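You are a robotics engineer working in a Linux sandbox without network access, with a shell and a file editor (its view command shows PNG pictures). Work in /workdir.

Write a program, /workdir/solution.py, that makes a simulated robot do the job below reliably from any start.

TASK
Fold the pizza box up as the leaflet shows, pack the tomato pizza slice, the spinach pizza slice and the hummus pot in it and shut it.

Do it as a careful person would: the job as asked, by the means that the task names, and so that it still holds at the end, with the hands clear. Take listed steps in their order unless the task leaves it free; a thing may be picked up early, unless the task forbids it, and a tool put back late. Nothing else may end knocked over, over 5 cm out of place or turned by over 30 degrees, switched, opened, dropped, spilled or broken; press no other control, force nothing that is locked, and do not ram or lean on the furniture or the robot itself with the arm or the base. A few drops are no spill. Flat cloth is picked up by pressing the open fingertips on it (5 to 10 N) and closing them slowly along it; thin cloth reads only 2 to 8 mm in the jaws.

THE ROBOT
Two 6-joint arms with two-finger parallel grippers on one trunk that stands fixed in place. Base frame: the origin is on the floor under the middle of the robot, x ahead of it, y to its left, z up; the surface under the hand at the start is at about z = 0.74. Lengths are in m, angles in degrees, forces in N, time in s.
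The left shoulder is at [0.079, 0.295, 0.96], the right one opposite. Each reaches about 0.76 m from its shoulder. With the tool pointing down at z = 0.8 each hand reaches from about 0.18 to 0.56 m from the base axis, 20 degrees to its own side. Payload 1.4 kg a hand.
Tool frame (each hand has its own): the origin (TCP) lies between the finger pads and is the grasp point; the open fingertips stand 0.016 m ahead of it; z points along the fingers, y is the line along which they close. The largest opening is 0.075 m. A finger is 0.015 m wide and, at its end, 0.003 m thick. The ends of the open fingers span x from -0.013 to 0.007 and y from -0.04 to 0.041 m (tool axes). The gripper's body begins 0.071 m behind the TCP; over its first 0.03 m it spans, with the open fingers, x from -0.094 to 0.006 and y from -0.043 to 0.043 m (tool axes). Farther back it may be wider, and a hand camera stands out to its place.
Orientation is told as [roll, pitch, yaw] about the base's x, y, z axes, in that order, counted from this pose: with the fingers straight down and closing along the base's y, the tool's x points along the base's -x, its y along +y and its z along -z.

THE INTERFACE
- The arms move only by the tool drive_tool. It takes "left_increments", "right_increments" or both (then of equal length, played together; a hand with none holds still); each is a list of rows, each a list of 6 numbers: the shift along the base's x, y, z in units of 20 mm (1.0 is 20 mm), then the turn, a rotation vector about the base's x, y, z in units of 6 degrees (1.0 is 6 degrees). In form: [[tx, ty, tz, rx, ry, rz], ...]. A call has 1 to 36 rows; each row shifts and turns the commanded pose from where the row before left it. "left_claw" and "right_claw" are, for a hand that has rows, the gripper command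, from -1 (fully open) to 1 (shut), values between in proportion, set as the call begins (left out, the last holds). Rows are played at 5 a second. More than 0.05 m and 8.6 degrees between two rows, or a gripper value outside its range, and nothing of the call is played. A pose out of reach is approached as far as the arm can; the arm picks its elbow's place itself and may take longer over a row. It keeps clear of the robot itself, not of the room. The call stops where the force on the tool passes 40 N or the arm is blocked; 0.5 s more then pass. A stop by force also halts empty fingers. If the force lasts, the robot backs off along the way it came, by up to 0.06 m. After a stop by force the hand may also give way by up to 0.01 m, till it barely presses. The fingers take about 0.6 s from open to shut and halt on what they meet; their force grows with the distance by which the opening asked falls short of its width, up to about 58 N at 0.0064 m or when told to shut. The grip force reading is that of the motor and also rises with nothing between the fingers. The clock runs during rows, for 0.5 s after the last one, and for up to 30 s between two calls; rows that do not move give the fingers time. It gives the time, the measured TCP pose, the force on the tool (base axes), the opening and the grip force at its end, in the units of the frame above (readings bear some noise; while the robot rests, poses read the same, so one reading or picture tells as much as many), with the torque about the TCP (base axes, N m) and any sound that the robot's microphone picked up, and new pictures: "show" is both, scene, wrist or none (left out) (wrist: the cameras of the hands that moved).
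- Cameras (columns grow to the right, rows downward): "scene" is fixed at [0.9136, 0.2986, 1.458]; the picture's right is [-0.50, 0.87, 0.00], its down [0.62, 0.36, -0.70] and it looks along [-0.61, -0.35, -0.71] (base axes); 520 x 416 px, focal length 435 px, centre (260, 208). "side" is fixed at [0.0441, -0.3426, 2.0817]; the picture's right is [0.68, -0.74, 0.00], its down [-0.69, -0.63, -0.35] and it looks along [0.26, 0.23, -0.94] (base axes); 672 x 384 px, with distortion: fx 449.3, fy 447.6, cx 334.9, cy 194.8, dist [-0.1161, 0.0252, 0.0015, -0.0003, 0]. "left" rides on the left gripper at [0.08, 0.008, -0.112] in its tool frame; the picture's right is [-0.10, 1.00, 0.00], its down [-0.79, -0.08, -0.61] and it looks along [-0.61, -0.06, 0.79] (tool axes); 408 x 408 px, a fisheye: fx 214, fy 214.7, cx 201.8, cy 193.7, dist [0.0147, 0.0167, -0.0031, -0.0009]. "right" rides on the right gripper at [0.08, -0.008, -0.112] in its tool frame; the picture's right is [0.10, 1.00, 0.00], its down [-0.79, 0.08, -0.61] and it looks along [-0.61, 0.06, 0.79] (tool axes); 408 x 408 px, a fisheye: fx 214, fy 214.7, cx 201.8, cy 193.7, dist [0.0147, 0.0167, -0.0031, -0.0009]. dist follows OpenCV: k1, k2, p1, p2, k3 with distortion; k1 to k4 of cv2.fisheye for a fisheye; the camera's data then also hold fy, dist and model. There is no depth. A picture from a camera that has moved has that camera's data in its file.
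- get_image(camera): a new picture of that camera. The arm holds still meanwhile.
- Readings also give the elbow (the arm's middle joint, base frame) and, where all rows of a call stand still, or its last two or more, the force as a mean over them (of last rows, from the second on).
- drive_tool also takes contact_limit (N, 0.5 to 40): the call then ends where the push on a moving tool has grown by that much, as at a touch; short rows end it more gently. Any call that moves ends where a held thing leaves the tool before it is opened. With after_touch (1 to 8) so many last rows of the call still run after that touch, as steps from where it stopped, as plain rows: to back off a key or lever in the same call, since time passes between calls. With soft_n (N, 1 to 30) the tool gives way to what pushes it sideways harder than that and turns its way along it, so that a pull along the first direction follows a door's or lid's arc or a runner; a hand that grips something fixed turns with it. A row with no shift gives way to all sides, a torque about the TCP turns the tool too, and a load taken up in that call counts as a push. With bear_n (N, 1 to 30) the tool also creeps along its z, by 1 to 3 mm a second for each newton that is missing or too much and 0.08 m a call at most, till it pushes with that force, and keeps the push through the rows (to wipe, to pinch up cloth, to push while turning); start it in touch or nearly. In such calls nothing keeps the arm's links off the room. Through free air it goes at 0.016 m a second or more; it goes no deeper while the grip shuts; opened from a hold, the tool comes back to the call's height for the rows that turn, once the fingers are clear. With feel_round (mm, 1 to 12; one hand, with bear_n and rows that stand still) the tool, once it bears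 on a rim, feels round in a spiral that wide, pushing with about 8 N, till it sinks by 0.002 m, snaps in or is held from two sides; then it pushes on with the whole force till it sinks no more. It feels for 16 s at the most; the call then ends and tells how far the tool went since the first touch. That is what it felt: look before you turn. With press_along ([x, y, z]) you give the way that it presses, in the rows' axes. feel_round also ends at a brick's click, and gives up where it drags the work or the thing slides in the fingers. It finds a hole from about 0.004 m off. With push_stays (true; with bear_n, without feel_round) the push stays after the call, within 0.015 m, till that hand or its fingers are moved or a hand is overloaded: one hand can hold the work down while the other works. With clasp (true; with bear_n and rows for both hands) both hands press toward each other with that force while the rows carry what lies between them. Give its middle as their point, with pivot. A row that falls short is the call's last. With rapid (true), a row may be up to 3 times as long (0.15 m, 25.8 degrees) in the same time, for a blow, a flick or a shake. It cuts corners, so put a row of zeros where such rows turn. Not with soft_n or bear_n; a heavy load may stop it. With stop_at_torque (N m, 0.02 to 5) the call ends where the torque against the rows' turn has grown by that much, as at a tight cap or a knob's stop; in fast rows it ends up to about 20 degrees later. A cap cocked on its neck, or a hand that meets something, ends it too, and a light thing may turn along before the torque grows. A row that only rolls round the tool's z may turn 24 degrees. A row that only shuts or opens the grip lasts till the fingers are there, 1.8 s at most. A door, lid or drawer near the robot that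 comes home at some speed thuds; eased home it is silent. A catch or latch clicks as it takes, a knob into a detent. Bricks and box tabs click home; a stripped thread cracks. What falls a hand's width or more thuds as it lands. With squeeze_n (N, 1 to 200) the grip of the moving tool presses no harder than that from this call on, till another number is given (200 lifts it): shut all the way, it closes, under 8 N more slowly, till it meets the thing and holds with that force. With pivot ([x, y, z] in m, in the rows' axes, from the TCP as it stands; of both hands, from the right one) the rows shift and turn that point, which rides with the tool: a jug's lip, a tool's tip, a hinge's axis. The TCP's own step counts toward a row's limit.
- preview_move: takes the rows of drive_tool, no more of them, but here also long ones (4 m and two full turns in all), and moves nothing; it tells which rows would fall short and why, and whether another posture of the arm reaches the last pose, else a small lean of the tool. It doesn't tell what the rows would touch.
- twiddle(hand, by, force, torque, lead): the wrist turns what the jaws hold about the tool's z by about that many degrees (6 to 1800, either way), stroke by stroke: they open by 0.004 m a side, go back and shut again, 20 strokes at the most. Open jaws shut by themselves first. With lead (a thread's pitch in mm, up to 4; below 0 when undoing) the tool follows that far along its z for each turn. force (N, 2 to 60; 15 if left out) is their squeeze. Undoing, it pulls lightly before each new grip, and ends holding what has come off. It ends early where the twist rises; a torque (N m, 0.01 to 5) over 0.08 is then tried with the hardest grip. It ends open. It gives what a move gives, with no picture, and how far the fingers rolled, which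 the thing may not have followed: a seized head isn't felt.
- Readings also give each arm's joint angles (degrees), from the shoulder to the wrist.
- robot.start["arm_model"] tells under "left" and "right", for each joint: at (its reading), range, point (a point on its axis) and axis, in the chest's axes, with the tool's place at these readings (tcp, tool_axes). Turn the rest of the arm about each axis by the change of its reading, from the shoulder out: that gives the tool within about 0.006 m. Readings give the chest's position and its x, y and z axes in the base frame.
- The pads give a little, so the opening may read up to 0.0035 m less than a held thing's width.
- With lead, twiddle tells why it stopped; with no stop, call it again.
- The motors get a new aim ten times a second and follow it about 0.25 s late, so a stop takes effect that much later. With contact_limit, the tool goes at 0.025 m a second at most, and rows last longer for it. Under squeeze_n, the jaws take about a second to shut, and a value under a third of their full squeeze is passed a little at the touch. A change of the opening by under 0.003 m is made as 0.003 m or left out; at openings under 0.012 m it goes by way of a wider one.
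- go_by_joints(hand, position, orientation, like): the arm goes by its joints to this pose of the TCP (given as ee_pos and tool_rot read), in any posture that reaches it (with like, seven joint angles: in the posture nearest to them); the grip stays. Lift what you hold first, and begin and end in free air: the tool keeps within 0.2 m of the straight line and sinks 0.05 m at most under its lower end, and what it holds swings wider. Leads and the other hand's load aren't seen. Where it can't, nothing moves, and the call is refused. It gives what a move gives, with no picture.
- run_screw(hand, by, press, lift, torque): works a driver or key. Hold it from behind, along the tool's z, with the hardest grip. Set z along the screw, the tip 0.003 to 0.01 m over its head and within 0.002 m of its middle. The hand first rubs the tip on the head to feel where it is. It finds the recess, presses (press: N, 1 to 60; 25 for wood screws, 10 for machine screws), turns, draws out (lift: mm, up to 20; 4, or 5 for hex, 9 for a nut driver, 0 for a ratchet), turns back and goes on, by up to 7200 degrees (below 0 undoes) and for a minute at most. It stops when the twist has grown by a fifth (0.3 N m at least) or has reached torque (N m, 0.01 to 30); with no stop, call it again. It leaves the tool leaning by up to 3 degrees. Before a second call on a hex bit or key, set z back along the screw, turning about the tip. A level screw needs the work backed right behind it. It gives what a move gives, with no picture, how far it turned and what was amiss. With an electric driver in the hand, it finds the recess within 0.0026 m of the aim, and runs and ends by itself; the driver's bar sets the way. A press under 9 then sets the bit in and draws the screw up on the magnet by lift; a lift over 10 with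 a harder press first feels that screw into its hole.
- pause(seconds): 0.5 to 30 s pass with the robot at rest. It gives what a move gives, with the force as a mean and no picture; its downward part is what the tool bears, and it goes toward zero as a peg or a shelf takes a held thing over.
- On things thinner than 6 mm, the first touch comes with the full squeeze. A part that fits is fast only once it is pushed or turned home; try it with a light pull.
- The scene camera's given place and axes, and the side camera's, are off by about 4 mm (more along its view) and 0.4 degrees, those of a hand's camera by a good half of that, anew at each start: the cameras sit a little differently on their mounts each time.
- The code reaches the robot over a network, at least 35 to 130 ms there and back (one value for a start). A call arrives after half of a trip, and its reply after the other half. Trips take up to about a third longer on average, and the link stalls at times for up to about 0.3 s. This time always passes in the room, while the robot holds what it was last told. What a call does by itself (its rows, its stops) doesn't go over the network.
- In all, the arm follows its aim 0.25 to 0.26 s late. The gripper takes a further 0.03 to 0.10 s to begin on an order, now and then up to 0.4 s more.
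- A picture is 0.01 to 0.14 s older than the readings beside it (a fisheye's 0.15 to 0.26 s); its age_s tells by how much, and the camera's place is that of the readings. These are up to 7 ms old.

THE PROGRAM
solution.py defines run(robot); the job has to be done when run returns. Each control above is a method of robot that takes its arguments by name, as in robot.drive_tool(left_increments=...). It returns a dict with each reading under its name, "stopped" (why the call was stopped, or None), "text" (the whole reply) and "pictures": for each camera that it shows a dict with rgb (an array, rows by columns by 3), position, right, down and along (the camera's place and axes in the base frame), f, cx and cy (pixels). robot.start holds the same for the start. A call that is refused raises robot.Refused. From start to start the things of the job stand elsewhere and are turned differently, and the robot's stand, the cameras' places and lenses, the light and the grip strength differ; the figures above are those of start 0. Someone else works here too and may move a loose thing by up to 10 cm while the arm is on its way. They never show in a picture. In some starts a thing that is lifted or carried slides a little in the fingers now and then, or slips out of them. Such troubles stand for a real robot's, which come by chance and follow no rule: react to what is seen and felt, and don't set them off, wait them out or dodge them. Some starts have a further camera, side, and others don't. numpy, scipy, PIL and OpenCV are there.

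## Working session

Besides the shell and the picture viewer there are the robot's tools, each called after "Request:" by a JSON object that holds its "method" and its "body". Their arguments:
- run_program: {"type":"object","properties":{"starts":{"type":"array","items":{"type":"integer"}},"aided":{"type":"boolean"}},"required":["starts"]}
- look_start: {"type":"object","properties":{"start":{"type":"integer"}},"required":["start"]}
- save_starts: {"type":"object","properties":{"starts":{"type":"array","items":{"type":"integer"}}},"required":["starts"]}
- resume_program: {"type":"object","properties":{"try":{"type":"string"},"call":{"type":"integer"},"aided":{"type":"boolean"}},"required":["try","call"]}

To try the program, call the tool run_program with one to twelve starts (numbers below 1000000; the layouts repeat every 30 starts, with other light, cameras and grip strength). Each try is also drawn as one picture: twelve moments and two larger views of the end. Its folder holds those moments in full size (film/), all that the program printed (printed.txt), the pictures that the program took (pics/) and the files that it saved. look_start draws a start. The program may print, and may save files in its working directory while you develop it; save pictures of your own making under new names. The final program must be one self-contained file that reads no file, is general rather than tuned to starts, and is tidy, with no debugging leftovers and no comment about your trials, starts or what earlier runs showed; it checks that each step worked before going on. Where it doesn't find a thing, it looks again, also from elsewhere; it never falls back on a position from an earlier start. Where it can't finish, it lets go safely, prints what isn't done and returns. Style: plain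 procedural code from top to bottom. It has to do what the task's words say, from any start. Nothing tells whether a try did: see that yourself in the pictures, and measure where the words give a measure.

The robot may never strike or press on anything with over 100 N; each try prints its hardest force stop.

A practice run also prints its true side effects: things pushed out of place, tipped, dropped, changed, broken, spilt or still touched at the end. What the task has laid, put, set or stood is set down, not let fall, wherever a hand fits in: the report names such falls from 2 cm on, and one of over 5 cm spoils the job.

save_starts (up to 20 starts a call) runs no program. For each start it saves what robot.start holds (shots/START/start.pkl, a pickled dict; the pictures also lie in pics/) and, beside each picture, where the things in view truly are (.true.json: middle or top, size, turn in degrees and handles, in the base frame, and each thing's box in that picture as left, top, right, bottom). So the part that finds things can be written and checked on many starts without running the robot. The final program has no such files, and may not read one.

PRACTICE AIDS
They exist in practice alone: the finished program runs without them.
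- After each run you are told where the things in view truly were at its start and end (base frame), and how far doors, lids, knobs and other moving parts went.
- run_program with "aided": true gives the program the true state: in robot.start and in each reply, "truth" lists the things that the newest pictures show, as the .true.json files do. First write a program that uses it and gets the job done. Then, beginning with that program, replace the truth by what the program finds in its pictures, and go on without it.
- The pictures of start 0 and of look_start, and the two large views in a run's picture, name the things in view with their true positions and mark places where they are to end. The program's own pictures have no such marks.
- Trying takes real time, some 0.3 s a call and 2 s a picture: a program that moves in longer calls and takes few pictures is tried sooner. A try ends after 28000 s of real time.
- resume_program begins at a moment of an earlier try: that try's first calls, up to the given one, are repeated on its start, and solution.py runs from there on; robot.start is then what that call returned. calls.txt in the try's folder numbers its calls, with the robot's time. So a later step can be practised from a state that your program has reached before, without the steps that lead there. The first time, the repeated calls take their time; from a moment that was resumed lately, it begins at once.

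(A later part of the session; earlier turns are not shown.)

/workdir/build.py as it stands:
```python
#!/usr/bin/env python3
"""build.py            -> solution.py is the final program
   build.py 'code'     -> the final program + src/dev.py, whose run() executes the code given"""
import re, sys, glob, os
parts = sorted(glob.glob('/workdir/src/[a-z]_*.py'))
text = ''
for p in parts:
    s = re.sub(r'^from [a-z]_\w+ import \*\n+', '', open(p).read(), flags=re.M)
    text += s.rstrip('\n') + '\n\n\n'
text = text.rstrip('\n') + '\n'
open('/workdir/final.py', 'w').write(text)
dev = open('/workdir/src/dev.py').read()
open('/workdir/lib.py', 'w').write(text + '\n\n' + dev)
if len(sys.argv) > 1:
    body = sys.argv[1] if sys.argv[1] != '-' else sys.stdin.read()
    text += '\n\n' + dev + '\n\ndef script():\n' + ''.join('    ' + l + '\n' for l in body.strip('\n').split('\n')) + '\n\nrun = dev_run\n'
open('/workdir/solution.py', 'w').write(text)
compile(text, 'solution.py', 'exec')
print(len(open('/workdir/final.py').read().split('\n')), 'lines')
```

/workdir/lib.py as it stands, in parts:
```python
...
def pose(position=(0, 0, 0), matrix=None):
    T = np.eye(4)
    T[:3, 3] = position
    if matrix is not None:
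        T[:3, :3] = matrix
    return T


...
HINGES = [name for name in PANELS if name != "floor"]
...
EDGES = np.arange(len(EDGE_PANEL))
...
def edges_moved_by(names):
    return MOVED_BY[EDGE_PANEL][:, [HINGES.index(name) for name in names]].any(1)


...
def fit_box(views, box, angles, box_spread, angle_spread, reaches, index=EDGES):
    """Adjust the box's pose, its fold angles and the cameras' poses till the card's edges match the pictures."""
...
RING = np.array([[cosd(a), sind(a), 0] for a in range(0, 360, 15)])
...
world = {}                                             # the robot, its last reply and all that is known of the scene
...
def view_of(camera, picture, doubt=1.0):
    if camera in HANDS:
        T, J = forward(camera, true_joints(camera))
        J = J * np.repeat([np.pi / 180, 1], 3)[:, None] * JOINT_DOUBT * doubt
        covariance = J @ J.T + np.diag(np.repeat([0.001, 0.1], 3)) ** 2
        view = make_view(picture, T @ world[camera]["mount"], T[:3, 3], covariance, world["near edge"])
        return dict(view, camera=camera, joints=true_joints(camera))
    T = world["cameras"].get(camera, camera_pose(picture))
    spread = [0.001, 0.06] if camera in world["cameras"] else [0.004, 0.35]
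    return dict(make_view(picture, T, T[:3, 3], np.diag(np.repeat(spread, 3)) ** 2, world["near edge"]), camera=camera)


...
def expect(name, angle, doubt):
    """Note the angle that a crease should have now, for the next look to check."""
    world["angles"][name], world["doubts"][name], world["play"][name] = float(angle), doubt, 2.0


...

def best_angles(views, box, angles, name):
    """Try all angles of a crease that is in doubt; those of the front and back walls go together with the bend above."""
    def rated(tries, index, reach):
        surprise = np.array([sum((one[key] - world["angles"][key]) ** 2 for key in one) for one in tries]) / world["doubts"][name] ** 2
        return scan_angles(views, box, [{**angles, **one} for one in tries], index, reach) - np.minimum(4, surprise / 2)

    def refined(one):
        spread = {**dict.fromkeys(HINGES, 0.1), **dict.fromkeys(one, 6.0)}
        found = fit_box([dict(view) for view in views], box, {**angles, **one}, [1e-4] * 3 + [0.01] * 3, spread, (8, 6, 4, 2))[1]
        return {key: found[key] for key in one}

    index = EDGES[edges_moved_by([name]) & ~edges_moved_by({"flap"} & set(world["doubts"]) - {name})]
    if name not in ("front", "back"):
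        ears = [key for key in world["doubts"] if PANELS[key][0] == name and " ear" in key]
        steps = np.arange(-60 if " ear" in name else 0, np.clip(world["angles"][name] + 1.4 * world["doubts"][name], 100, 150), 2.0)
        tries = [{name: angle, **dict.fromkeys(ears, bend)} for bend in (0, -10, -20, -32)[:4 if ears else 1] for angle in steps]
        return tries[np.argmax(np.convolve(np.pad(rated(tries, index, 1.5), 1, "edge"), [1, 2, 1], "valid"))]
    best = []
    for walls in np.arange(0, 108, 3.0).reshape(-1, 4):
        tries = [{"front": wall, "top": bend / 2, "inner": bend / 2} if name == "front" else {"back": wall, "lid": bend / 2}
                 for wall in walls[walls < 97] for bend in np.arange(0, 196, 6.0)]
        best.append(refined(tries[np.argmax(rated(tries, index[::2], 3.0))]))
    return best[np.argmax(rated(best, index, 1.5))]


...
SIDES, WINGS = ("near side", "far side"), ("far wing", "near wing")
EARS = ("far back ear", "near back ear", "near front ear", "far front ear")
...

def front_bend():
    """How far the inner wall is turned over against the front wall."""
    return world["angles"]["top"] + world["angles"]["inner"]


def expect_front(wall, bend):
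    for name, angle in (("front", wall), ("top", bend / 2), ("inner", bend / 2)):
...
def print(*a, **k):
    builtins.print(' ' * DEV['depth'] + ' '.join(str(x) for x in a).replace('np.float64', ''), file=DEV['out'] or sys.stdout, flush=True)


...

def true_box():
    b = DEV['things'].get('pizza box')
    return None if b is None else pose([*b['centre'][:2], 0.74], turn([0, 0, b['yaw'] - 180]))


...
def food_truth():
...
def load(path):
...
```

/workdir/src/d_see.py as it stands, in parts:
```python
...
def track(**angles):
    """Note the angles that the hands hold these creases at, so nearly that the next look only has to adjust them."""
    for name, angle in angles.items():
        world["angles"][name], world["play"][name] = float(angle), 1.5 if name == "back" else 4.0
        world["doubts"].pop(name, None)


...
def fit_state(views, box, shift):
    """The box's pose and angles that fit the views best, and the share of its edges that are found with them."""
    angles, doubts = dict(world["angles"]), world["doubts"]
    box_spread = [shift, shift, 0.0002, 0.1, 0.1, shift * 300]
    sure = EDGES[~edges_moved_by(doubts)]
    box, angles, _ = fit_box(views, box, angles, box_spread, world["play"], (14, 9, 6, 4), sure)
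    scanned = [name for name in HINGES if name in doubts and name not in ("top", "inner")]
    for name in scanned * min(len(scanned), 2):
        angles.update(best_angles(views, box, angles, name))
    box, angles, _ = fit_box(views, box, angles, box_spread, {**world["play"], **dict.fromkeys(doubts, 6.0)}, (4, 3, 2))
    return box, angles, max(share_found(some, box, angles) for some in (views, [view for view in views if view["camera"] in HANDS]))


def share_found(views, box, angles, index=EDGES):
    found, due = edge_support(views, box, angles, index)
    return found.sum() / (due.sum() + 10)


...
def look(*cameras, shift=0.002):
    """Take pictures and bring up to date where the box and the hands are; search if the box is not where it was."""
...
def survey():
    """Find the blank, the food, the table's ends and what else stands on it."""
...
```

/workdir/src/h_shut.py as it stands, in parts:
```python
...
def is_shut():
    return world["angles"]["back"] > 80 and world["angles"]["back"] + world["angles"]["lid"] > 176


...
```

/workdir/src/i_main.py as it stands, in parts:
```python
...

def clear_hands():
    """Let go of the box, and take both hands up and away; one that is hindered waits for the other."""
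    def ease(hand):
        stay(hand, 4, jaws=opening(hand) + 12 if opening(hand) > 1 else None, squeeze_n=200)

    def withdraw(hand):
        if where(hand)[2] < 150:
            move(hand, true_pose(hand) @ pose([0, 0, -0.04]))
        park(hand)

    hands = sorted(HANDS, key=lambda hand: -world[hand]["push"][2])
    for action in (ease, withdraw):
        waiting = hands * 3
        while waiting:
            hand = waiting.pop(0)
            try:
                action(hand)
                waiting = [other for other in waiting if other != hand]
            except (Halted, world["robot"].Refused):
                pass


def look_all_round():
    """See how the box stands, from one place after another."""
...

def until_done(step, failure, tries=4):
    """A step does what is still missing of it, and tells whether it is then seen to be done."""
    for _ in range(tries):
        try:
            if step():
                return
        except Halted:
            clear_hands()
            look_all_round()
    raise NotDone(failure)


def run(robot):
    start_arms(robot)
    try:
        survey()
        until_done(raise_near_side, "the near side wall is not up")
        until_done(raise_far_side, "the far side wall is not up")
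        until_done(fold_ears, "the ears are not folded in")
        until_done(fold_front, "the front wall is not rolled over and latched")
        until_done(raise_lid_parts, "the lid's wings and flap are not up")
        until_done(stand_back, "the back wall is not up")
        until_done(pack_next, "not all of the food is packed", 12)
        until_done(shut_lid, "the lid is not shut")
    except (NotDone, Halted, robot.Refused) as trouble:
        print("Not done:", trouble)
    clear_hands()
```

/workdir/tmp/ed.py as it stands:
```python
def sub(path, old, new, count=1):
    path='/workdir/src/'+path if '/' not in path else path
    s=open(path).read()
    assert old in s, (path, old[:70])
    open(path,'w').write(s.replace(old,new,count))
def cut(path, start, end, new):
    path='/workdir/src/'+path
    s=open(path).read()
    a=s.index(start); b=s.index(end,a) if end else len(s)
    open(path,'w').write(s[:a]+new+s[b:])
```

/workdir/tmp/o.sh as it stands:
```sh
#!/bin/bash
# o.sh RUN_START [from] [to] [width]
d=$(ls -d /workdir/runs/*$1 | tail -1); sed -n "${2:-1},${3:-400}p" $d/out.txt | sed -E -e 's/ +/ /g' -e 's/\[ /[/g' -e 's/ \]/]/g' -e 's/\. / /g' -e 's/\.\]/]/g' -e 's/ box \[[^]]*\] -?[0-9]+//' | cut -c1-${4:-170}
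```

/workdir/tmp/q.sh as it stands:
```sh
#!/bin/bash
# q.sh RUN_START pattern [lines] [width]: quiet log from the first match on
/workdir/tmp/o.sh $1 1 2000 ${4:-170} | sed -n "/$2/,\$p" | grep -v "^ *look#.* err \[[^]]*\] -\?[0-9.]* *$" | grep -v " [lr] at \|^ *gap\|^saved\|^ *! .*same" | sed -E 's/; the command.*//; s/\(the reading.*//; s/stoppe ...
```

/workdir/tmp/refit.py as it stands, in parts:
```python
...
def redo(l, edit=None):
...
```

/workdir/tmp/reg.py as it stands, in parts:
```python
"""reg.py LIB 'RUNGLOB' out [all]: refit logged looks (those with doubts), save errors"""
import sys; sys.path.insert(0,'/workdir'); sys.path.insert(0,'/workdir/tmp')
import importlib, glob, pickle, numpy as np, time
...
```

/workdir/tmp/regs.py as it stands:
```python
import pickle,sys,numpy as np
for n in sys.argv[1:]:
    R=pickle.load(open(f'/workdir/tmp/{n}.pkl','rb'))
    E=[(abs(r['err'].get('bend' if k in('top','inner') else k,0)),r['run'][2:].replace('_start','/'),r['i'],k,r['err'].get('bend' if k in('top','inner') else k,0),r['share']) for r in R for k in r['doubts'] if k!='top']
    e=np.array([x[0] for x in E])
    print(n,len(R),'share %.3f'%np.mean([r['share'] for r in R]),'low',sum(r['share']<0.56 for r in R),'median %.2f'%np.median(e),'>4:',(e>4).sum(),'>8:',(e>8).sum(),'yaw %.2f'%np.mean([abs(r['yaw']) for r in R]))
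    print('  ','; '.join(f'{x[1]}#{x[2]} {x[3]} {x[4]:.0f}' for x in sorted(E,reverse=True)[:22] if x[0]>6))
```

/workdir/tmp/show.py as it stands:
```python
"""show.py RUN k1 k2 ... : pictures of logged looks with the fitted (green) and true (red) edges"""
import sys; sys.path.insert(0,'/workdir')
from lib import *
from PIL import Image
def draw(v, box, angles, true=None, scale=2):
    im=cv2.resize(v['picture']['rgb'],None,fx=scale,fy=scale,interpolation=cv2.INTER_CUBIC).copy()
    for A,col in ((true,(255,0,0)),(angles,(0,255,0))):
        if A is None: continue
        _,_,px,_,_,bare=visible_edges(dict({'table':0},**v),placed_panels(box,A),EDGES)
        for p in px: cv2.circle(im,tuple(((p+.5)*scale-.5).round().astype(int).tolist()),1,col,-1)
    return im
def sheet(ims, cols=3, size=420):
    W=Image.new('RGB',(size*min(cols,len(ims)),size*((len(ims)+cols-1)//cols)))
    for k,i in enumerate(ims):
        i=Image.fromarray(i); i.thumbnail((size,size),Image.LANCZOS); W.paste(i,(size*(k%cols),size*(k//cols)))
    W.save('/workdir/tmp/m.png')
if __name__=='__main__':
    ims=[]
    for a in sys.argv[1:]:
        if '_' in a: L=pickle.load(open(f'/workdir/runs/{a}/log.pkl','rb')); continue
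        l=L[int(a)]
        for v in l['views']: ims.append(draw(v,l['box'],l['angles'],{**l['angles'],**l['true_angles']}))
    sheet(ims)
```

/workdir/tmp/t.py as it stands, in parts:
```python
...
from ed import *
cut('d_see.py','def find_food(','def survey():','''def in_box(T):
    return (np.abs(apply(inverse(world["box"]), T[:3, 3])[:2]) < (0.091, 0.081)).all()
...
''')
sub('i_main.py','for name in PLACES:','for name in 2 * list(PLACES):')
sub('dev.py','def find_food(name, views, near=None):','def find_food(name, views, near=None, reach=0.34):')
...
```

```bash
cd /workdir; cp lib.py tmp/lib_old.py; python3 - <<'EOF'
import sys; sys.path.insert(0,'/workdir/tmp')
from ed import *
sub('d_see.py','''    index = EDGES[edges_moved_by([name]) & ~edges_moved_by({"flap"} & set(world["doubts"]) - {name})]
''','''    behind = [ear for ear in HINGES if ear.endswith(name + " ear")]
    index = EDGES[edges_moved_by([name, *behind]) & ~edges_moved_by({"flap"} & set(world["doubts"]) - {name})]
''')
sub('d_see.py','''                 for wall in walls[walls < 97] for bend in np.arange(0, 196, 6.0)]''','''                 for wall in walls[walls < 97] for bend in np.arange(0, 196, 6.0) if name == "back" or bend < front_bend() + 100]''')
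sub('f_fold.py','''def front_bend():
    """How far the inner wall is turned over against the front wall."""
    return world["angles"]["top"] + world["angles"]["inner"]


''','')
sub('d_see.py','''def best_angles(''','''def front_bend():
    """How far the inner wall is turned over against the front wall."""
    return world["angles"]["top"] + world["angles"]["inner"]


def best_angles(''')
EOF
./build.py; sed -e "s/if not l\['true_angles'\] or not (p\['doubts'\].*/if not l['true_angles'] or not ({'front','back'} \& set(p['doubts'])): continue/" tmp/reg.py > tmp/reg2.py; (python3 tmp/reg2.py lib_old '1[01][24]_start*' old & python3 tmp/reg2.py lib '1[01][24]_start*' new; wait); python3 tmp/regs.py old new
```

```text
2307 lines
old 76 share 0.844 low 1 median 1.70 >4: 42 >8: 36 yaw 0.68
   4/25#40 inner 172; 4/25#56 inner 171; 4/25#42 inner 170; 2/19#39 inner 169; 4/25#49 inner 169; 2/19#41 inner 145; 4/25#58 front 98; 4/25#49 front 96; 4/25#40 front 95; 4/25#42 front 95; 4/25#56 front 95; 4/25#44 inner 93; 2/19#52 front 84; 2/19#41 front 83; 2/19#39 front 80; 4/25#58 inner 77; 4/25#51 inner 74; 4/25#36 front 57; 4/25#54 front 53; 4/25#47 front 48; 4/21#66 flap -46; 2/24#129 lid -30
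new 76 share 0.846 low 1 median 1.66 >4: 42 >8: 33 yaw 0.67
   4/25#44 inner 93; 4/25#58 inner 79; 4/25#40 front 67; 4/25#54 front 62; 4/25#42 front 62; 4/25#49 front 61; 4/25#56 front 61; 4/25#51 front 60; 4/25#36 front 57; 4/25#58 front 54; 4/25#47 front 48; 2/24#129 lid 37; 4/25#56 inner 27; 4/25#40 inner 23; 4/25#51 inner 22; 4/25#42 inner 20; 2/26#71 flap -20; 4/25#49 inner 20; 2/18#82 flap -20; 2/23#69 flap -19; 2/24#129 back 18; 4/25#54 inner 18
```

```bash
cd /workdir; cat src/h_shut.py; tmp/q.sh 112_start24 "> shut_lid" 70 150; python3 - <<'EOF'
import pickle,numpy as np
L=pickle.load(open('runs/112_start24/log.pkl','rb'))
for i in range(118,len(L)):
    t=L[i]['things']; print(i,L[i]['call'],t['pizza box']['centre'],round(t['pizza box']['yaw']%360-180),t['pizza box']['tilt'],end=' | ')
EOF
```

```text
from g_pack import *


# ---------------------------------------------------------------- shutting the lid

def lid_point(back, lid, out):
    """Where (v, z) a point of the lid's outer face is, so many mm from its crease."""
    return np.array([-81.5, 1.3]) + 49.3 * ray(180 - back) + out * ray(180 - back - lid) + 1.3 * ray(270 - back - lid)


def flap_point(lid, flap, out):
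    """The same for the flap's outer face, with the back wall up."""
    return np.array([-81.5, 50.6]) + 153.4 * ray(90 - lid) + out * ray(90 - lid - flap) + 1.3 * ray(180 - lid - flap)


def on_lid(v, z, lean, jaws=WIDEST):
    """The right hand with its forward fingertip at a place over the box's middle."""
    return spot((0, v, z), facing(0, lean), (0, jaws / 2 + 2, 16))


def before_box(v, z, lean):
    return spot((0, v, z), facing(0, -lean, 8), (0, -2, 16))


def lower_lid():
    """With the left hand against the front wall, push the back wall up from behind and the lid over."""
    back, lid = world["angles"]["back"], world["angles"]["lid"]
    approach("left", before_box(115, 60, 33), jaws=0, squeeze_n=200)
    look("left")
    move("left", before_box(92, 38, 33), before_box(84, 38, 33), step=0.006)
    way = [(-246, 87, 26, 0, 0, 0), (-214, 131, 33, 0, 0.3, 0.3), (-166, 164, 38, 0, 0.4, 0.2), (-122, 181, 40, 0, 0.5, 0.1)]
    if back + lid > 62:
        way = [(*lid_point(back, lid, 110) - (25, 0), 42, 0, 0, 0)]
    way += [(*lid_point(70, lid + 5, 70), 42, 0, 0.8, -0.5), (*lid_point(72, lid + 5, 70), 45, WIDEST, 1, 0)]
    way += [(*lid_point(90, angle, 70), lean, WIDEST, *2.3 * ray(-angle - 14))
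            for angle, lean in ((14, 46), (30, 46), (45, 44), (56, 42)) if angle > min(lid + 8, 50)]
    way += [(*lid_point(90, angle, 71), 100 - angle, WIDEST, 0.8, -2) for angle in (59, 64)]
    approach("right", on_lid(way[0][0] - 26, 205, 15, 0), 225, jaws=0, squeeze_n=200)
    look("right")
    move("right", on_lid(way[0][0] - 19, way[0][1] + 40, way[0][2] - 6, 0), on_lid(*way[0][:4]))
    for name, angle in (("back", 60), ("lid", 40)):
        expect(name, angle, 30)
    for rows in stretches(way, 6):
        brace("left", (0, -0.3 - 0.5 * rows[-1, 4], 0))
        follow("right", [on_lid(*row[:4]) for row in rows], np.c_[np.zeros(6), rows[:, 4:]], (0, rows[-1, 3] / 2, 16), jaws=rows[-1, 3])
        peek("right", f"{rows[-1].round()}", (0, rows[-1, 3] / 2 + 2, 16))
    stay("left", 3)
    move("left", before_box(110, 40, 33), before_box(135, 80, 35), before_box(125, 112, 35), step=0.01)
    track(back=90, lid=65)
    look("left", shift=0.008)


def tuck():
    """Bend the flap in and lead it behind the front wall with the left hand, while the right one holds against that."""
    def lid():
        return world["angles"]["back"] + world["angles"]["lid"] - 90

    def on_top(angle):
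        return about(apply(held, mm(0, -WIDEST / 2, 16)), world["box"][:3, 0] * (first - angle)) @ held

    def work(way):
        """Rows of the lid's and the flap's angle and the right hand's downward push."""
        for rows in stretches(way, 3):
            pushes = [135 / lever * ramp(flap, rest - 3, rest + 55) * ray(-a - flap) for a, flap, _ in rows]
            places = [before_box(*flap_point(a, flap, lever), 35) for a, flap, _ in rows]
            extra[0] = np.clip(steer("left", places, np.c_[np.zeros(3), pushes], (0, -2, 16), extra[0] * [1, 1, 0.6], 0.35), -2, 2)
            against = (0, -pushes[-1][0] - extra[0, 1] - 0.5, -rows[-1, 2])
            extra[1] = np.clip(steer("right", [on_top(a) for a in rows[:, 0]], [against] * 3, finger, extra[1] * [1, 0.7, 0.7], 0.35), -2, 2)
            peek("left", f"{rows[-1].round()} want {flap_point(*rows[-1, :2], lever)}", (0, -2, 16))
            peek("right", "   ", finger)

    finger, lever, extra = (0, WIDEST / 2 + 2, 16), 32, np.zeros((2, 3))
    held, first, rest = true_pose("right"), lid(), min(world["angles"]["flap"], 80)
    move("left", before_box(*flap_point(first, rest - 12, lever), 35), step=0.008)
    settle("left", before_box(*flap_point(first, rest - 10, lever), 35))
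    work([(first, flap, 1.2) for flap in np.linspace(rest - 10, 108, 8)])
    track(back=88, lid=first + 4, flap=101)
    look("left", shift=0.004)
    lever = np.clip(np.linalg.norm(where("left", (0, -2, 16))[1:] - flap_point(lid(), 0, 0)), 22, 38)
    print("lever", lever, world["angles"]["back"], world["angles"]["lid"], world["angles"]["flap"])
    last = 90 - np.degrees(np.arcsin((lever + 1) / 153.4))
    work([(lid(), world["angles"]["flap"], 2)] + [(a, 107, 3.5) for a in np.linspace(lid(), last, 5)] + [(last, 105, 5), (last, 95, 5)])
    for share in (0.5, 0):
        lean_on("left", share * world["left"]["push"])
        lean_on("right", wrench(true_pose("right"), finger, (0, share * 3, -5)))
        peek("left", "ease", (0, -2, 16))
    move("left", before_box(105, 80, 35), before_box(125, 112, 35), step=0.01)
    peek("right", "left off", finger)
    for angle, press in ((85, 5), (90, 6)):
        follow("right", [on_top(angle)] * 4, (0, 0.5, -press), finger)
        peek("right", f"press {press}", finger)
    stay("right", 4)
    move("right", pose(mm(0, -8, 4) @ world["box"][:3, :3].T) @ true_pose("right"), lifted(true_pose("right"), 150), step=0.01)
    for name in ("back", "lid", "flap"):
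        expect(name, 90, 15)


def is_shut():
    return world["angles"]["back"] > 80 and world["angles"]["back"] + world["angles"]["lid"] > 176


def shut_lid():
    if not is_shut():
        place_box("shut")
        lower_lid()
        tuck()
        park("right")
        move("left", spot((-40, 110, 150), facing(0, -15, 10)), jaws=WIDEST)
        look("left", "right", shift=0.01)
    return is_shut()
> shut_lid 
 station shut 0.420 -0.050 -2 cost 0, here 61
 > carry_box 
 look#117 right 0.77err [9 -8] -1.9 OFF {back: 39/34}
 look#118 right,scene,side 0.89err [8 -6] 0.5 OFF {nbe: 89/84, fbe: 89/84}
 station shut 0.420 -0.050 -2 cost 0, here 6
 > carry_box 
 look#119 right 0.77err [10 -6] 0.3 OFF {fbe: 89/84}
 look#120 right,scene,side 0.89err [7 -5] 0.1 OFF {fbe: 89/84}
 station shut 0.420 -0.050 -2 cost 0, here 10
 > carry_box 
 look#121 right 0.77err [9 -5] 0.1 OFF {fbe: 89/84}
 look#122 right,scene,side 0.89err [8 -4] 0.7 OFF {fbe: 89/84}
 station shut 0.420 -0.050 -2 cost 0, here 13
 > carry_box 
 look#123 right 0.76err [9 -5] 0.6 OFF {fbe: 89/84}
 look#124 right,scene,side 0.89err [8 -5] 0.5 OFF {fbe: 89/84}
 > lower_lid 
 > tuck 
 look#128 left 0.79err [8 -1] -1.6 OFF {flap: 101/75}
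 lever 22.0 86.98477368934789 77.99394855502732 100.55511027763215
 look#129 left,right 0.69err [5 -22] -1.5 {lid: 52, flap: 35, back: 71} OFF {lid: 22/52, back: 84/71}
> shut_lid 
 > lower_lid 
 look#130 left 0.76err [5 -25] -1.1 OFF {lid: 25/52, back: 81/71}
 look#131 right 0.75err [8 -24] -1.3 {back: 49} OFF {lid: 26/50, back: 76/49}
 look#132 left 0.63err [1 -46] -0.8 {nbe: 89, back: 77} OFF {lid: 64/57, back: 90/77, fw: 93/86, fbe: 88/115}
 > tuck 
 look#133 left 0.74 the box has been moved
 ! Halted the box has been moved
> clear_hands 
look#134 left,right,scene,side 0.58err [7 -12] -0.0 {lid: 52, flap: 40, back: 52, fbe: 87} OFF {lid: 70/52, flap: 100/40, back
> shut_lid 
 station shut 0.420 -0.050 -2 cost 0, here 17
 > carry_box 
 look#135 right 0.64 the box has been moved
 ! Halted the box has been moved
> clear_hands 
look#136 left,right,scene,side 0.64err [9 -11] -0.1 {nbe: 86, nw: 86} OFF {nw: 90/86, lid: 59/52, flap: 102/40, back: 88/52,
NOT DONE lid
> clear_hands 
end: call 1668 t 2892.3 real 1813 s cpu 229 s
118 1465 [0.407, -0.03, 0.741] 1 0 | 119 1467 [0.407, -0.03, 0.741] 1 0 | 120 1485 [0.408, -0.033, 0.741] 0 0 | 121 1487 [0.408, -0.033, 0.741] 0 0 | 122 1505 [0.407, -0.034, 0.741] -1 0 | 123 1507 [0.407, -0.034, 0.741] -1 0 | 124 1525 [0.405, -0.034, 0.741] -1 0 | 125 1527 [0.405, -0.034, 0.741] -1 0 | 126 1530 [0.406, -0.038, 0.741] -1 0 | 127 1556 [0.406, -0.034, 0.741] -1 0 | 128 1572 [0.407, -0.037, 0.741] -1 0 | 129 1599 [0.412, -0.028, 0.741] -2 0 | 130 1601 [0.412, -0.028, 0.741] -2 0 | 131 1606 [0.413, -0.05, 0.741] -2 0 | 132 1622 [0.42, -0.031, 0.741] 0 0 | 133 1640 [0.42, -0.018, 0.741] 0 0 | 134 1651 [0.42, -0.003, 0.741] -2 0 | 135 1656 [0.429, 0.061, 0.741] -7 0 | 136 1665 [0.43, 0.063, 0.741] -8 0 | 
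```

```bash
cd /workdir; tmp/o.sh 112_start24 1 3000 170 | sed -n '/> lower_lid/,/> shut_lid/p' | head -64 | grep -v "^ *r at" | cut -c1-165; python3 tmp/show.py 112_start24 127 128 129
```

```text
 > lower_lid 
 look#125 left 0.80 corr [-1 2 -0] err [7 -8] -0.9 
 look#126 right 0.92 corr [1 -2 -1] err [6 -3] -0.2 
 (box [406 -38] -1) [-214 131 33 0 0 0] r at [-3.3 -213.1 131.2] F [-0 0.3 0.3] w 0.0/39 
 [-166 164 38 0 0 0] r at [-5.5 -165.1 163.5] F [0 0.4 0.2] w 0.0/39 {back: 58}
 [-122 181 40 0 0 0] r at [0.2 -120.7 180.2] F [0 0.5 0.1] w 0.0/38 {lid: 8, back: 72}
 [-114 116 42 0 1 -0] r at [-0.5 -113 112.5] F [0 0.8 -0.5] w 0.0/39 {nbe: 88, back: 70, fbe: 88}
 [-110 117 45 75 1 0] r at [-1.9 -107.3 114.8] F [0 1 0] w 75.0/0 {back: 75}
 [-66 119 46 75 2 -1] r at [-1.6 -65.2 116.6] F [-0 2 -1.1] w 75.0/0 {lid: 17, back: 90}
 [-48 112 46 75 2 -2] r at [-3.5 -49 107.7] F [-0 1.7 -1.6] w 75.0/0 {lid: 34}
 [-33 101 44 75 1 -2] r at [-1.8 -35.3 96.4] F [-0 1.2 -2] w 75.0/0 {lid: 51}
 [-24 91 42 75 1 -2] r at [-0.8 -26.3 86.8] F [-0 0.8 -2.2] w 75.0/0 {lid: 63}
 [-21 88 41 75 1 -2] r at [-0.5 -25.3 84] F [0 0.8 -2] w 75.0/0 {lid: 66}
 [-18 83 36 75 1 -2] r at [-0.7 -23.3 82.2] F [0 0.8 -2] w 75.0/0 {lid: 68}
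 look#127 left 0.83 corr [-0 0 -0] err [7 -3] -1.1 
 > tuck 
 (box [405 -33] -1) [69 47 1] want [90.9 93.8] l at [-1.7 91.5 91.1] F [0 -0.1 -0.1] w 0.0/38 {lid: 73}
 [69 57 1] want [88.3 88.7] l at [-3.1 87.9 83.4] F [0 -0.4 -0.3] w 0.0/38 
 [69 67 1] want [84.7 84.2] l at [-0.6 84.1 81.9] F [-0 -0.8 -0.6] w 0.0/38 {lid: 79, flap: 47, back: 87}
 [69 77 1] want [80.4 80.5] l at [-1.1 81.7 78.9] F [-0 -1.8 -1] w 0.0/38 {flap: 56}
 [69 88 1] want [75.5 77.5] l at [-1.1 77.5 73.9] F [-0 -2.7 -0.8] w 0.0/38 {flap: 68}
 [69 98 1] want [70.2 75.4] l at [-0.3 74.2 72.3] F [-0 -3.9 -0.5] w 0.0/38 {flap: 75}
 (box [407 -37] -1) [69 108 1] want [64.6 74.4] l at [-0.4 72.6 72.6] F [0.1 -5.2 -0.5] w 0.0/38 
 look#128 left 0.79 corr [1 1 2] err [8 -1] -1.6 OFF {flap: 101/75}
 lever 22.0 86.98477368934789 77.99394855502732 100.55511027763215
 (box [409 -41] -2) [75 107 4] want [67.2 68.3] l at [0.9 72.3 73.2] F [0.4 -8.1 -1] w 0.0/38 
 [77 107 4] want [67.6 64.2] l at [0.4 72.7 72.9] F [0.8 -9.4 -1.8] w 0.0/38 {flap: 77}
 [78 107 4] want [68 60] l at [0.4 72.9 73] F [1.3 -9.6 -2.1] w 0.0/38 
 [80 107 4] want [68.2 55.8] l at [0.4 72.9 73] F [2 -9.6 -2] w 0.0/38 {lid: 77, flap: 80, back: 89}
 [81 107 4] want [68.2 51.6] l at [7 76.3 66.4] F [2.4 -9.6 -1.8] w 0.0/38 {flap: 82}
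 [81 105 5] want [69 51.6] l at [8.8 76.8 64.9] F [2.3 -9.6 -2] w 0.0/38 
 [81 95 5] want [72.9 51.7] l at [10.9 78.1 63] F [2 -8.8 -3] w 0.0/39 
 ease l at [13 79.1 63.3] F [1 -4.4 -1.5] w 0.0/38 
 ease l at [14 80 63.1] F [0 0 0] w 0.0/38 {flap: 79}
 left off r at [-6.2 -22.2 71] F [0 0 -5] w 75.0/0 {lid: 84, flap: 45, back: 87}
 (box [412 -31] -2) press 5 r at [-4.2 -9.1 63.3] F [-0 0.5 -5] w 75.0/0 {lid: 86, flap: 35, back: 90}
 press 6 r at [-4.3 -8.7 62.4] F [-0 0.5 -6] w 75.0/0 {flap: 31}
 look#129 left,right 0.69 corr [-2 -0 2] [1 -3 -0] err [5 -22] -1.5 {lid: 52, flap: 35, back: 71} OFF {lid: 22/52, back: 84/71}
saved 12_shut_lid at call 1599 t 2776.7
> shut_lid 
 > lower_lid 
 look#130 left 0.76 corr [-6 0 0] err [5 -25] -1.1 OFF {lid: 25/52, back: 81/71}
 look#131 right 0.75 corr [-1 1 1] err [8 -24] -1.3 {back: 49} OFF {lid: 26/50, back: 76/49}
 (box [413 -50] -2) [-91 117 42 0 1 -0] r at [-0.2 -87 112.9] F [0 0.8 -0.5] w 0.0/38 
 [-87 118 45 75 1 0] r at [-1.1 -83.1 115.9] F [-0 1 0] w 75.0/0 {back: 52}
 (box [417 -42] -1) [-33 101 44 75 1 -2] r at [1.9 -40.3 105.3] F [-0 1.2 -2] w 74.7/0 {nbe: 94, lid: 61, back: 63, fbe: 94}
 (box [418 -35] -1) [-24 91 42 75 1 -2] r at [4 -29.9 104.8] F [0 0.8 -2.2] w 75.0/0 {nbe: 101, nw: 88, back: 66, fw: 88, fbe: 101, top: 90, inner: 90}
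 (box [420 -32] 0) [-21 88 41 75 1 -2] r at [5.9 -21.7 104.7] F [0 0.8 -2] w 75.0/0 {nbe: 106, lid: 58, back: 70, fbe: 109}
 [-18 83 36 75 1 -2] r at [5.6 -17.2 104] F [0 0.8 -2] w 75.0/1 {nbe: 108, back: 73, fw: 86, fbe: 114}
 look#132 left 0.63 corr [-0 -0 1] err [1 -46] -0.8 {nbe: 89, back: 77} OFF {lid: 64/57, back: 90/77, fw: 93/86, fbe: 88/115}
```

View /workdir/tmp/m.png

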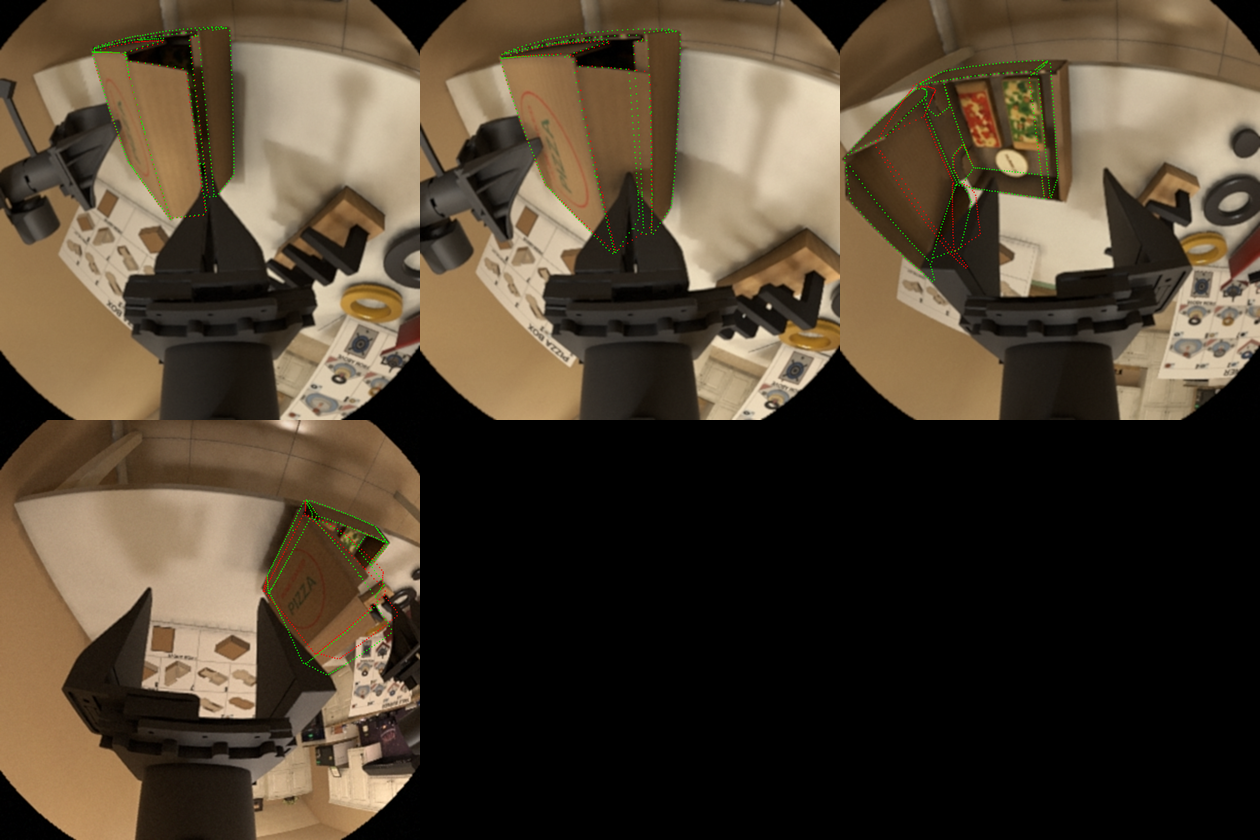

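```bash
cd /workdir; for k in 24 27 13; do echo "== $k"; tmp/o.sh 112_start$k 1 3000 170 | sed -n '/-18 83 36/,/lever/p' | head -19 | sed -E 's/ w [0-9.]+\/[0-9]+//; s/\(box[^)]*\)//' | cut -c1-125; done; for d in runs/112_start* runs/104_start* runs/100_start*; do echo -n "${d##*/}: "; grep -m1 "lever [0-9.]* [0-9]" $d/out.txt | awk '{printf "%.0f %.0f | ", $2, $3+$4-90}'; done
```

```text
== 24
 [-18 83 36 75 1 -2] r at [-0.7 -23.3 82.2] F [0 0.8 -2] {lid: 68}
 look#127 left 0.83 corr [-0 0 -0] err [7 -3] -1.1 
 > tuck 
  [69 47 1] want [90.9 93.8] l at [-1.7 91.5 91.1] F [0 -0.1 -0.1] {lid: 73}
 r at [-4.1 -22.7 77] F [-0.1 -0.9 -0.5] 
 [69 57 1] want [88.3 88.7] l at [-3.1 87.9 83.4] F [0 -0.4 -0.3] 
 r at [-8.4 -23.4 76.1] F [0.1 -0.9 -0.1] 
 [69 67 1] want [84.7 84.2] l at [-0.6 84.1 81.9] F [-0 -0.8 -0.6] {lid: 79, flap: 47, back: 87}
 r at [-8 -23.7 75.5] F [0.2 -0.6 0.3] 
 [69 77 1] want [80.4 80.5] l at [-1.1 81.7 78.9] F [-0 -1.8 -1] {flap: 56}
 r at [-7.9 -23.7 75.5] F [0.4 0.2 0.6] 
 [69 88 1] want [75.5 77.5] l at [-1.1 77.5 73.9] F [-0 -2.7 -0.8] {flap: 68}
 r at [-7.8 -24.2 74.7] F [0.5 1 0.8] 
 [69 98 1] want [70.2 75.4] l at [-0.3 74.2 72.3] F [-0 -3.9 -0.5] {flap: 75}
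 r at [-7.4 -24.8 74.5] F [0.6 2.2 1] 
  [69 108 1] want [64.6 74.4] l at [-0.4 72.6 72.6] F [0.1 -5.2 -0.5] 
 r at [-7.5 -26.1 74.4] F [0.7 3.8 0.9] 
 look#128 left 0.79 corr [1 1 2] err [8 -1] -1.6 OFF {flap: 101/75}
 lever 22.0 86.98477368934789 77.99394855502732 100.55511027763215
== 27
 [-18 83 36 75 1 -2] r at [-0.5 -23.8 78] F [0 0.8 -2] {lid: 68}
 look#72 left 0.86 corr [-2 0 -0] err [-2 4] 0.6 OFF {fbe: 85/90}
 > tuck 
 [68 47 1] want [90.5 94.5] l at [0.9 92.1 91.4] F [-0.1 0 0.2] {flap: 49}
 r at [-0 -30.2 74.2] F [-0 -0 -1.1] 
 [68 57 1] want [87.8 89.5] l at [0.3 89.4 87.2] F [-0.2 -0.5 -0.3] {lid: 72, flap: 54}
 r at [-0.5 -28.3 74.9] F [0 0.5 -1] 
 [68 68 1] want [84.3 85.1] l at [0.4 84.9 83.1] F [-0.3 -1 -0.6] {back: 86, lid: 76, flap: 59}
 r at [-0.9 -27.3 75.9] F [0 1 -1] 
  [68 78 1] want [80 81.4] l at [-0.8 80.9 78.8] F [-0.3 -1.6 -0.6] {flap: 63}
 r at [-0.8 -27 76.2] F [0.1 1.6 -0.9] 
 [68 88 1] want [75.2 78.4] l at [-0.2 75.6 76.6] F [-0.4 -2.4 -0.6] {flap: 75}
 r at [-0.9 -27 76] F [0.1 2.3 -0.9] 
 [68 98 1] want [70 76.4] l at [-0.6 71 74.1] F [-0.4 -3.1 -0.2] {flap: 84}
 r at [-0.8 -27 76.2] F [0.1 3.1 -0.9] 
 [68 108 1] want [64.4 75.3] l at [-0.6 64.9 75.9] F [-0.4 -3.8 -0] {lid: 78, flap: 94}
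 r at [-0.7 -27 76.1] F [0.2 3.7 -0.9] 
 look#73 left 0.93 corr [1 1 1] err [-1 6] 0.6 OFF {fbe: 85/89}
 lever 22.0 88.19999075968092 75.08399116452587 94.00593128328934
== 13
 [-18 83 36 75 1 -2] r at [-2.7 -23.1 80.5] F [0 0.8 -2] {lid: 69}
 look#103 left 0.86 corr [-2 0 -2] err [0 3] 0.3 OFF {nbe: 86/90, nw: 90/95, fbe: 85/90}
 > tuck 
  [69 46 1] want [91.3 93.9] l at [0.4 91.7 92.8] F [-0 -0.2 -0.2] {lid: 72}
 r at [1.9 -21.5 76.9] F [-0.1 -0.4 -0.8] 
 [69 56 1] want [88.6 88.7] l at [-1.2 88.7 86.5] F [0 -0.6 -0.7] 
 r at [1.2 -20.6 76] F [-0.1 -0.3 -0.4] 
 [69 66 1] want [85 84.1] l at [-1.3 85.8 80.3] F [-0 -1.2 -0.8] {lid: 76, flap: 50}
 r at [0.6 -20.3 74.6] F [-0.2 -0.1 0] 
 [69 77 1] want [80.7 80.2] l at [-1.2 81.9 77.7] F [-0 -2 -0.9] {back: 86, lid: 79, flap: 54}
 r at [0.4 -21 74.2] F [-0.3 0.5 0.4] 
 [69 87 1] want [75.8 77.2] l at [-1.4 77.8 73.6] F [-0 -2.9 -0.7] {flap: 67}
 r at [-0.7 -21.7 74] F [-0.3 1.4 0.5] 
 [69 98 1] want [70.3 75.1] l at [-2 73 71.6] F [-0 -3.9 -0.3] {flap: 79}
 r at [-1.4 -21.8 74.5] F [-0.2 2.5 0.6] 
 [69 108 1] want [64.6 74] l at [2.6 69 74.8] F [-0 -4.9 -0.4] {flap: 83}
 r at [-1.6 -22.4 74.1] F [-0.1 3.6 0.6] 
 look#104 left 0.77 corr [2 -0 2] err [2 1] 0.0 OFF {nw: 90/94, fbe: 85/89, flap: 101/83}
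 lever 22.0 87.1360678563792 77.21739705713576 101.0
112_start13: 22 74 | 112_start18: 22 74 | 112_start19: 112_start20: 112_start23: 23 73 | 112_start24: 22 75 | 112_start25: 23 74 | 112_start26: 26 74 | 112_start27: 22 73 | 112_start29: 22 74 | 112_start6: 112_start7: 104_start13: 104_start19: 104_start20: 104_start21: 22 73 | 104_start22: 22 73 | 104_start23: 104_start24: 104_start25: 104_start26: 104_start27: 104_start28: 104_start29: 100_start10: 100_start11: 22 72 | 100_start12: 22 73 | 100_start13: 100_start14: 22 74 | 100_start15: 29 66 | 100_start16: 100_start17: 22 74 | 100_start18: 100_start19: 100_start8: 100_start9: 
```

```bash
cd /workdir; sed -n '/^def search_box/,/^def [a-z_]*(/p' src/b_track.py | head -40; cat > tmp/t1.py <<'EOF'
import sys; sys.path.insert(0,'/workdir'); sys.path.insert(0,'/workdir/tmp')
from lib import *
import lib, refit
L=pickle.load(open('/workdir/runs/112_start24/log.pkl','rb'))
world['near edge']=0.336
for k in (129,134):
  l=L[k]
  print(l['prior']['box'][:2,3]*1000, l['true_box'][:2,3]*1000, l['prior']['doubts'])
  for dy in (-0.012,0,0.012,0.024):
    def edit(): world['box']=pose([0,dy,0])@world['box']
    refit.redo(l,edit)
l=L[128]
refit.redo(l)
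refit.redo(l,lambda: expect('flap',101,25))
EOF
python3 tmp/t1.py
```

```text
def search_box(views, box, angles, reach, spin):
    """The place on the table, within a reach and a turn of this one, where the box's outline best parts card from table."""
    probes = []
    for view in views:
        _, point, _, aside, bare = edges_from(view["pose"][:3, 3], placed_panels(box, angles), EDGES[::3])
        out = aside[bare] @ box[:3, :3] * [1, 1, 0]
        card = np.clip((view["brown"] - 0.14) / 0.16, 0, 1)
        probes.append((view, apply(inverse(box), point[bare]), out / (np.sqrt(dot(out, out)) + 1e-9),
                       card * view["free"], (1 - card) * view["free"]))

    def scorer(gap):
        return lambda places, R: sum((seen_at(view, card, places + (point - gap * out) @ R.T)
                                      * seen_at(view, table, places + (point + gap * out) @ R.T)).sum(1)
                                     for view, point, out, card, table in probes)

    rough = best_places(scorer(0.015), box, reach, 0.02, np.arange(-spin, spin + 1, 7.5), 5)
    return max((best_places(scorer(0.007), T, 0.018, 0.006, np.arange(-8, 9, 2))[0] for _, T in rough), key=lambda p: p[0])[1]


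FINGER_OUTLINE = [
    [(8.3, -39.1, 11.3), (7.7, -44.0, -14.0), (8.1, -52.3, -34.8), (7.9, -59.2, -51.3), (8.1, -59.2, -69.3)],
    [(-35.2, -37.4, -32.9), (-16.0, -36.4, -4.7), (6.2, -35.8, 12.0)],
    [(1.3, 36.6, 17.0), (-24.2, 37.1, -9.3), (-45.9, 37.4, -42.2)],
    [(8.0, 60.6, -58.7), (7.6, 60.0, -52.4), (8.6, 50.9, -34.3), (8.4, 43.0, -14.5), (7.8, 39.2, 10.3)],
    [(3.2, -5.5, -61.5), (2.5, -25.8, -61.0)], [(2.3, 18.3, -71.8), (2.2, -1.1, -71.8)]]


def fit_mount(picture, mount, mirror):
[414.9 -38.4] [412. -28.] {'back': 15, 'lid': 15, 'flap': 15}
0.64 err [  6. -25.] -0.3 {'lid': '110/52', 'flap': '109/35', 'back': '67/71'} 6.0s
0.57 err [  6. -17.] -1.4 {'lid': '89/52', 'flap': '22/35', 'back': '89/71'} 6.2s
0.88 err [9. 0.] -1.1 {'back': '51/71', 'fbe': '86/90'} 6.2s
0.88 err [9. 0.] -1.3 {'back': '49/71', 'fbe': '86/90'} 6.1s
[427.2 -23. ] [420.  -3.] {}
0.63 err [  7. -15.] 1.7 {'lid': '73/52', 'flap': '103/40', 'back': '85/52', 'fw': '92/86'} 0.2s
0.58 err [  7. -12.] -0.0 {'nw': '90/87', 'lid': '70/52', 'flap': '100/40', 'back': '87/52', 'fw': '92/86'} 0.2s
0.62 err [ 8. -5.] 0.6 {'lid': '74/52', 'flap': '99/40', 'back': '87/52', 'fw': '93/86'} 0.2s
0.60 err [ 7. -4.] 0.6 {'nw': '90/87', 'lid': '75/52', 'flap': '98/40', 'back': '87/52', 'fw': '92/86'} 0.2s
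0.79 err [ 8. -1.] -1.6 {'flap': '101/75'} 0.1s
0.88 err [ 8. -2.] -1.8 {} 0.1s
```

```bash
cd /workdir; python3 - <<'EOF'
import sys; sys.path.insert(0,'/workdir/tmp')
from ed import *
sub('d_see.py','''    angles, doubts = dict(world["angles"]), world["doubts"]
    box_spread = [shift, shift, 0.0002, 0.1, 0.1, shift * 300]
    sure = EDGES[~edges_moved_by(doubts)]
''','''    def trial(start):
        copies = [dict(view) for view in views]
        return share_found(copies, *fit_box(copies, start, angles, box_spread, world["play"], (14, 9, 6, 4, 3), sure)[:2], sure)

    angles, doubts = dict(world["angles"]), world["doubts"]
    box_spread = [shift, shift, 0.0002, 0.1, 0.1, shift * 300]
    sure = EDGES[~edges_moved_by(doubts)]
    if shift > 0.007:
        box = max([box] + [pose(0.016 * way) @ box for way in RING[::4]], key=lambda start: trial(start) + 0.02 * (start is box))
''')
sub('h_shut.py','''for angle in (59, 64)]''','''for angle in (58, 60)]''')
sub('h_shut.py','''    track(back=90, lid=65)''','''    track(back=90, lid=63)''')
sub('h_shut.py','''    track(back=88, lid=first + 4, flap=101)
    look("left", shift=0.004)
''','''    track(back=88, lid=first + 6)
    expect("flap", 98, 25)
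    look("left", shift=0.004)
''')
sub('h_shut.py','''        look("left", "right", shift=0.01)
    return is_shut()''','''        look("left", "right", *world["cameras"], shift=0.01)
    return is_shut()''')
sub('i_main.py','''def until_done(step, failure, tries=4):
    """A step does what is still missing of it, and tells whether it is then seen to be done."""''','''def until_done(step, creases, failure, tries=4):
    """A step works on these creases. It does what is still missing of it, and tells whether it is then seen to be done."""''')
sub('i_main.py','''            clear_hands()
            look_all_round()
    raise''','''            clear_hands()
            for name in creases:
                expect(name, world["angles"][name], 50)
            look_all_round()
    raise''')
cut('i_main.py','''        until_done(raise_near_side''','''    except (NotDone''','''        until_done(raise_near_side, SIDES[:1], "the near side wall is not up")
        until_done(raise_far_side, SIDES[1:], "the far side wall is not up")
        until_done(fold_ears, EARS, "the ears are not folded in")
        until_done(fold_front, ("front", "top", "inner"), "the front wall is not rolled over and latched")
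        until_done(raise_lid_parts, (*WINGS, "flap"), "the lid's wings and flap are not up")
        until_done(stand_back, ("back", "lid", "flap"), "the back wall is not up")
        until_done(pack_next, (), "not all of the food is packed", 12)
        until_done(shut_lid, ("back", "lid", "flap"), "the lid is not shut")
''')
EOF
grep -n "^RING" src/*.py; sed -n '/^def run/,$p' src/i_main.py
cat > tmp/all.txt <<'EOF'
try:
    survey()
    until_done(raise_near_side, SIDES[:1], "near side")
    until_done(raise_far_side, SIDES[1:], "far side")
    until_done(fold_ears, EARS, "ears")
    until_done(fold_front, ("front", "top", "inner"), "front")
    until_done(raise_lid_parts, (*WINGS, "flap"), "lid parts")
    until_done(stand_back, ("back", "lid", "flap"), "back")
    until_done(pack_next, (), "pack", 12)
    print(food_truth())
    until_done(shut_lid, ("back", "lid", "flap"), "lid")
    print("ALL DONE", food_truth())
except NotDone as e:
    print("NOT DONE", e)
clear_hands()
EOF
./build.py; python3 tmp/t1.py
```

```text
src/b_track.py:292:RING = np.array([[cosd(a), sind(a), 0] for a in range(0, 360, 15)])
def run(robot):
    start_arms(robot)
    try:
        survey()
        until_done(raise_near_side, SIDES[:1], "the near side wall is not up")
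        until_done(raise_far_side, SIDES[1:], "the far side wall is not up")
        until_done(fold_ears, EARS, "the ears are not folded in")
        until_done(fold_front, ("front", "top", "inner"), "the front wall is not rolled over and latched")
        until_done(raise_lid_parts, (*WINGS, "flap"), "the lid's wings and flap are not up")
        until_done(stand_back, ("back", "lid", "flap"), "the back wall is not up")
        until_done(pack_next, (), "not all of the food is packed", 12)
        until_done(shut_lid, ("back", "lid", "flap"), "the lid is not shut")
    except (NotDone, Halted, robot.Refused) as trouble:
        print("Not done:", trouble)
    clear_hands()
2316 lines
[414.9 -38.4] [412. -28.] {'back': 15, 'lid': 15, 'flap': 15}
0.64 err [  6. -25.] -0.3 {'lid': '110/52', 'flap': '109/35', 'back': '67/71'} 5.9s
0.88 err [9. 0.] -1.0 {'back': '52/71', 'fbe': '86/90'} 6.3s
0.88 err [9. 0.] -1.1 {'back': '51/71', 'fbe': '86/90'} 6.2s
0.88 err [9. 1.] -1.1 {'back': '51/71', 'fbe': '86/90'} 6.3s
[427.2 -23. ] [420.  -3.] {}
0.63 err [  7. -15.] 1.7 {'lid': '73/52', 'flap': '103/40', 'back': '85/52', 'fw': '92/86'} 1.1s
0.62 err [ 8. -5.] 0.4 {'lid': '70/52', 'flap': '98/40', 'back': '87/52', 'fw': '93/86'} 1.1s
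0.70 err [ 8. -4.] 0.3 {'lid': '75/52', 'flap': '109/40', 'back': '87/52', 'fw': '92/86'} 1.1s
0.71 err [ 8. -4.] 0.2 {'nw': '90/87', 'lid': '74/52', 'flap': '93/40', 'back': '88/52', 'fw': '93/86'} 1.2s
0.79 err [ 8. -1.] -1.6 {'flap': '101/75'} 0.1s
0.88 err [ 8. -2.] -1.8 {} 0.1s
```

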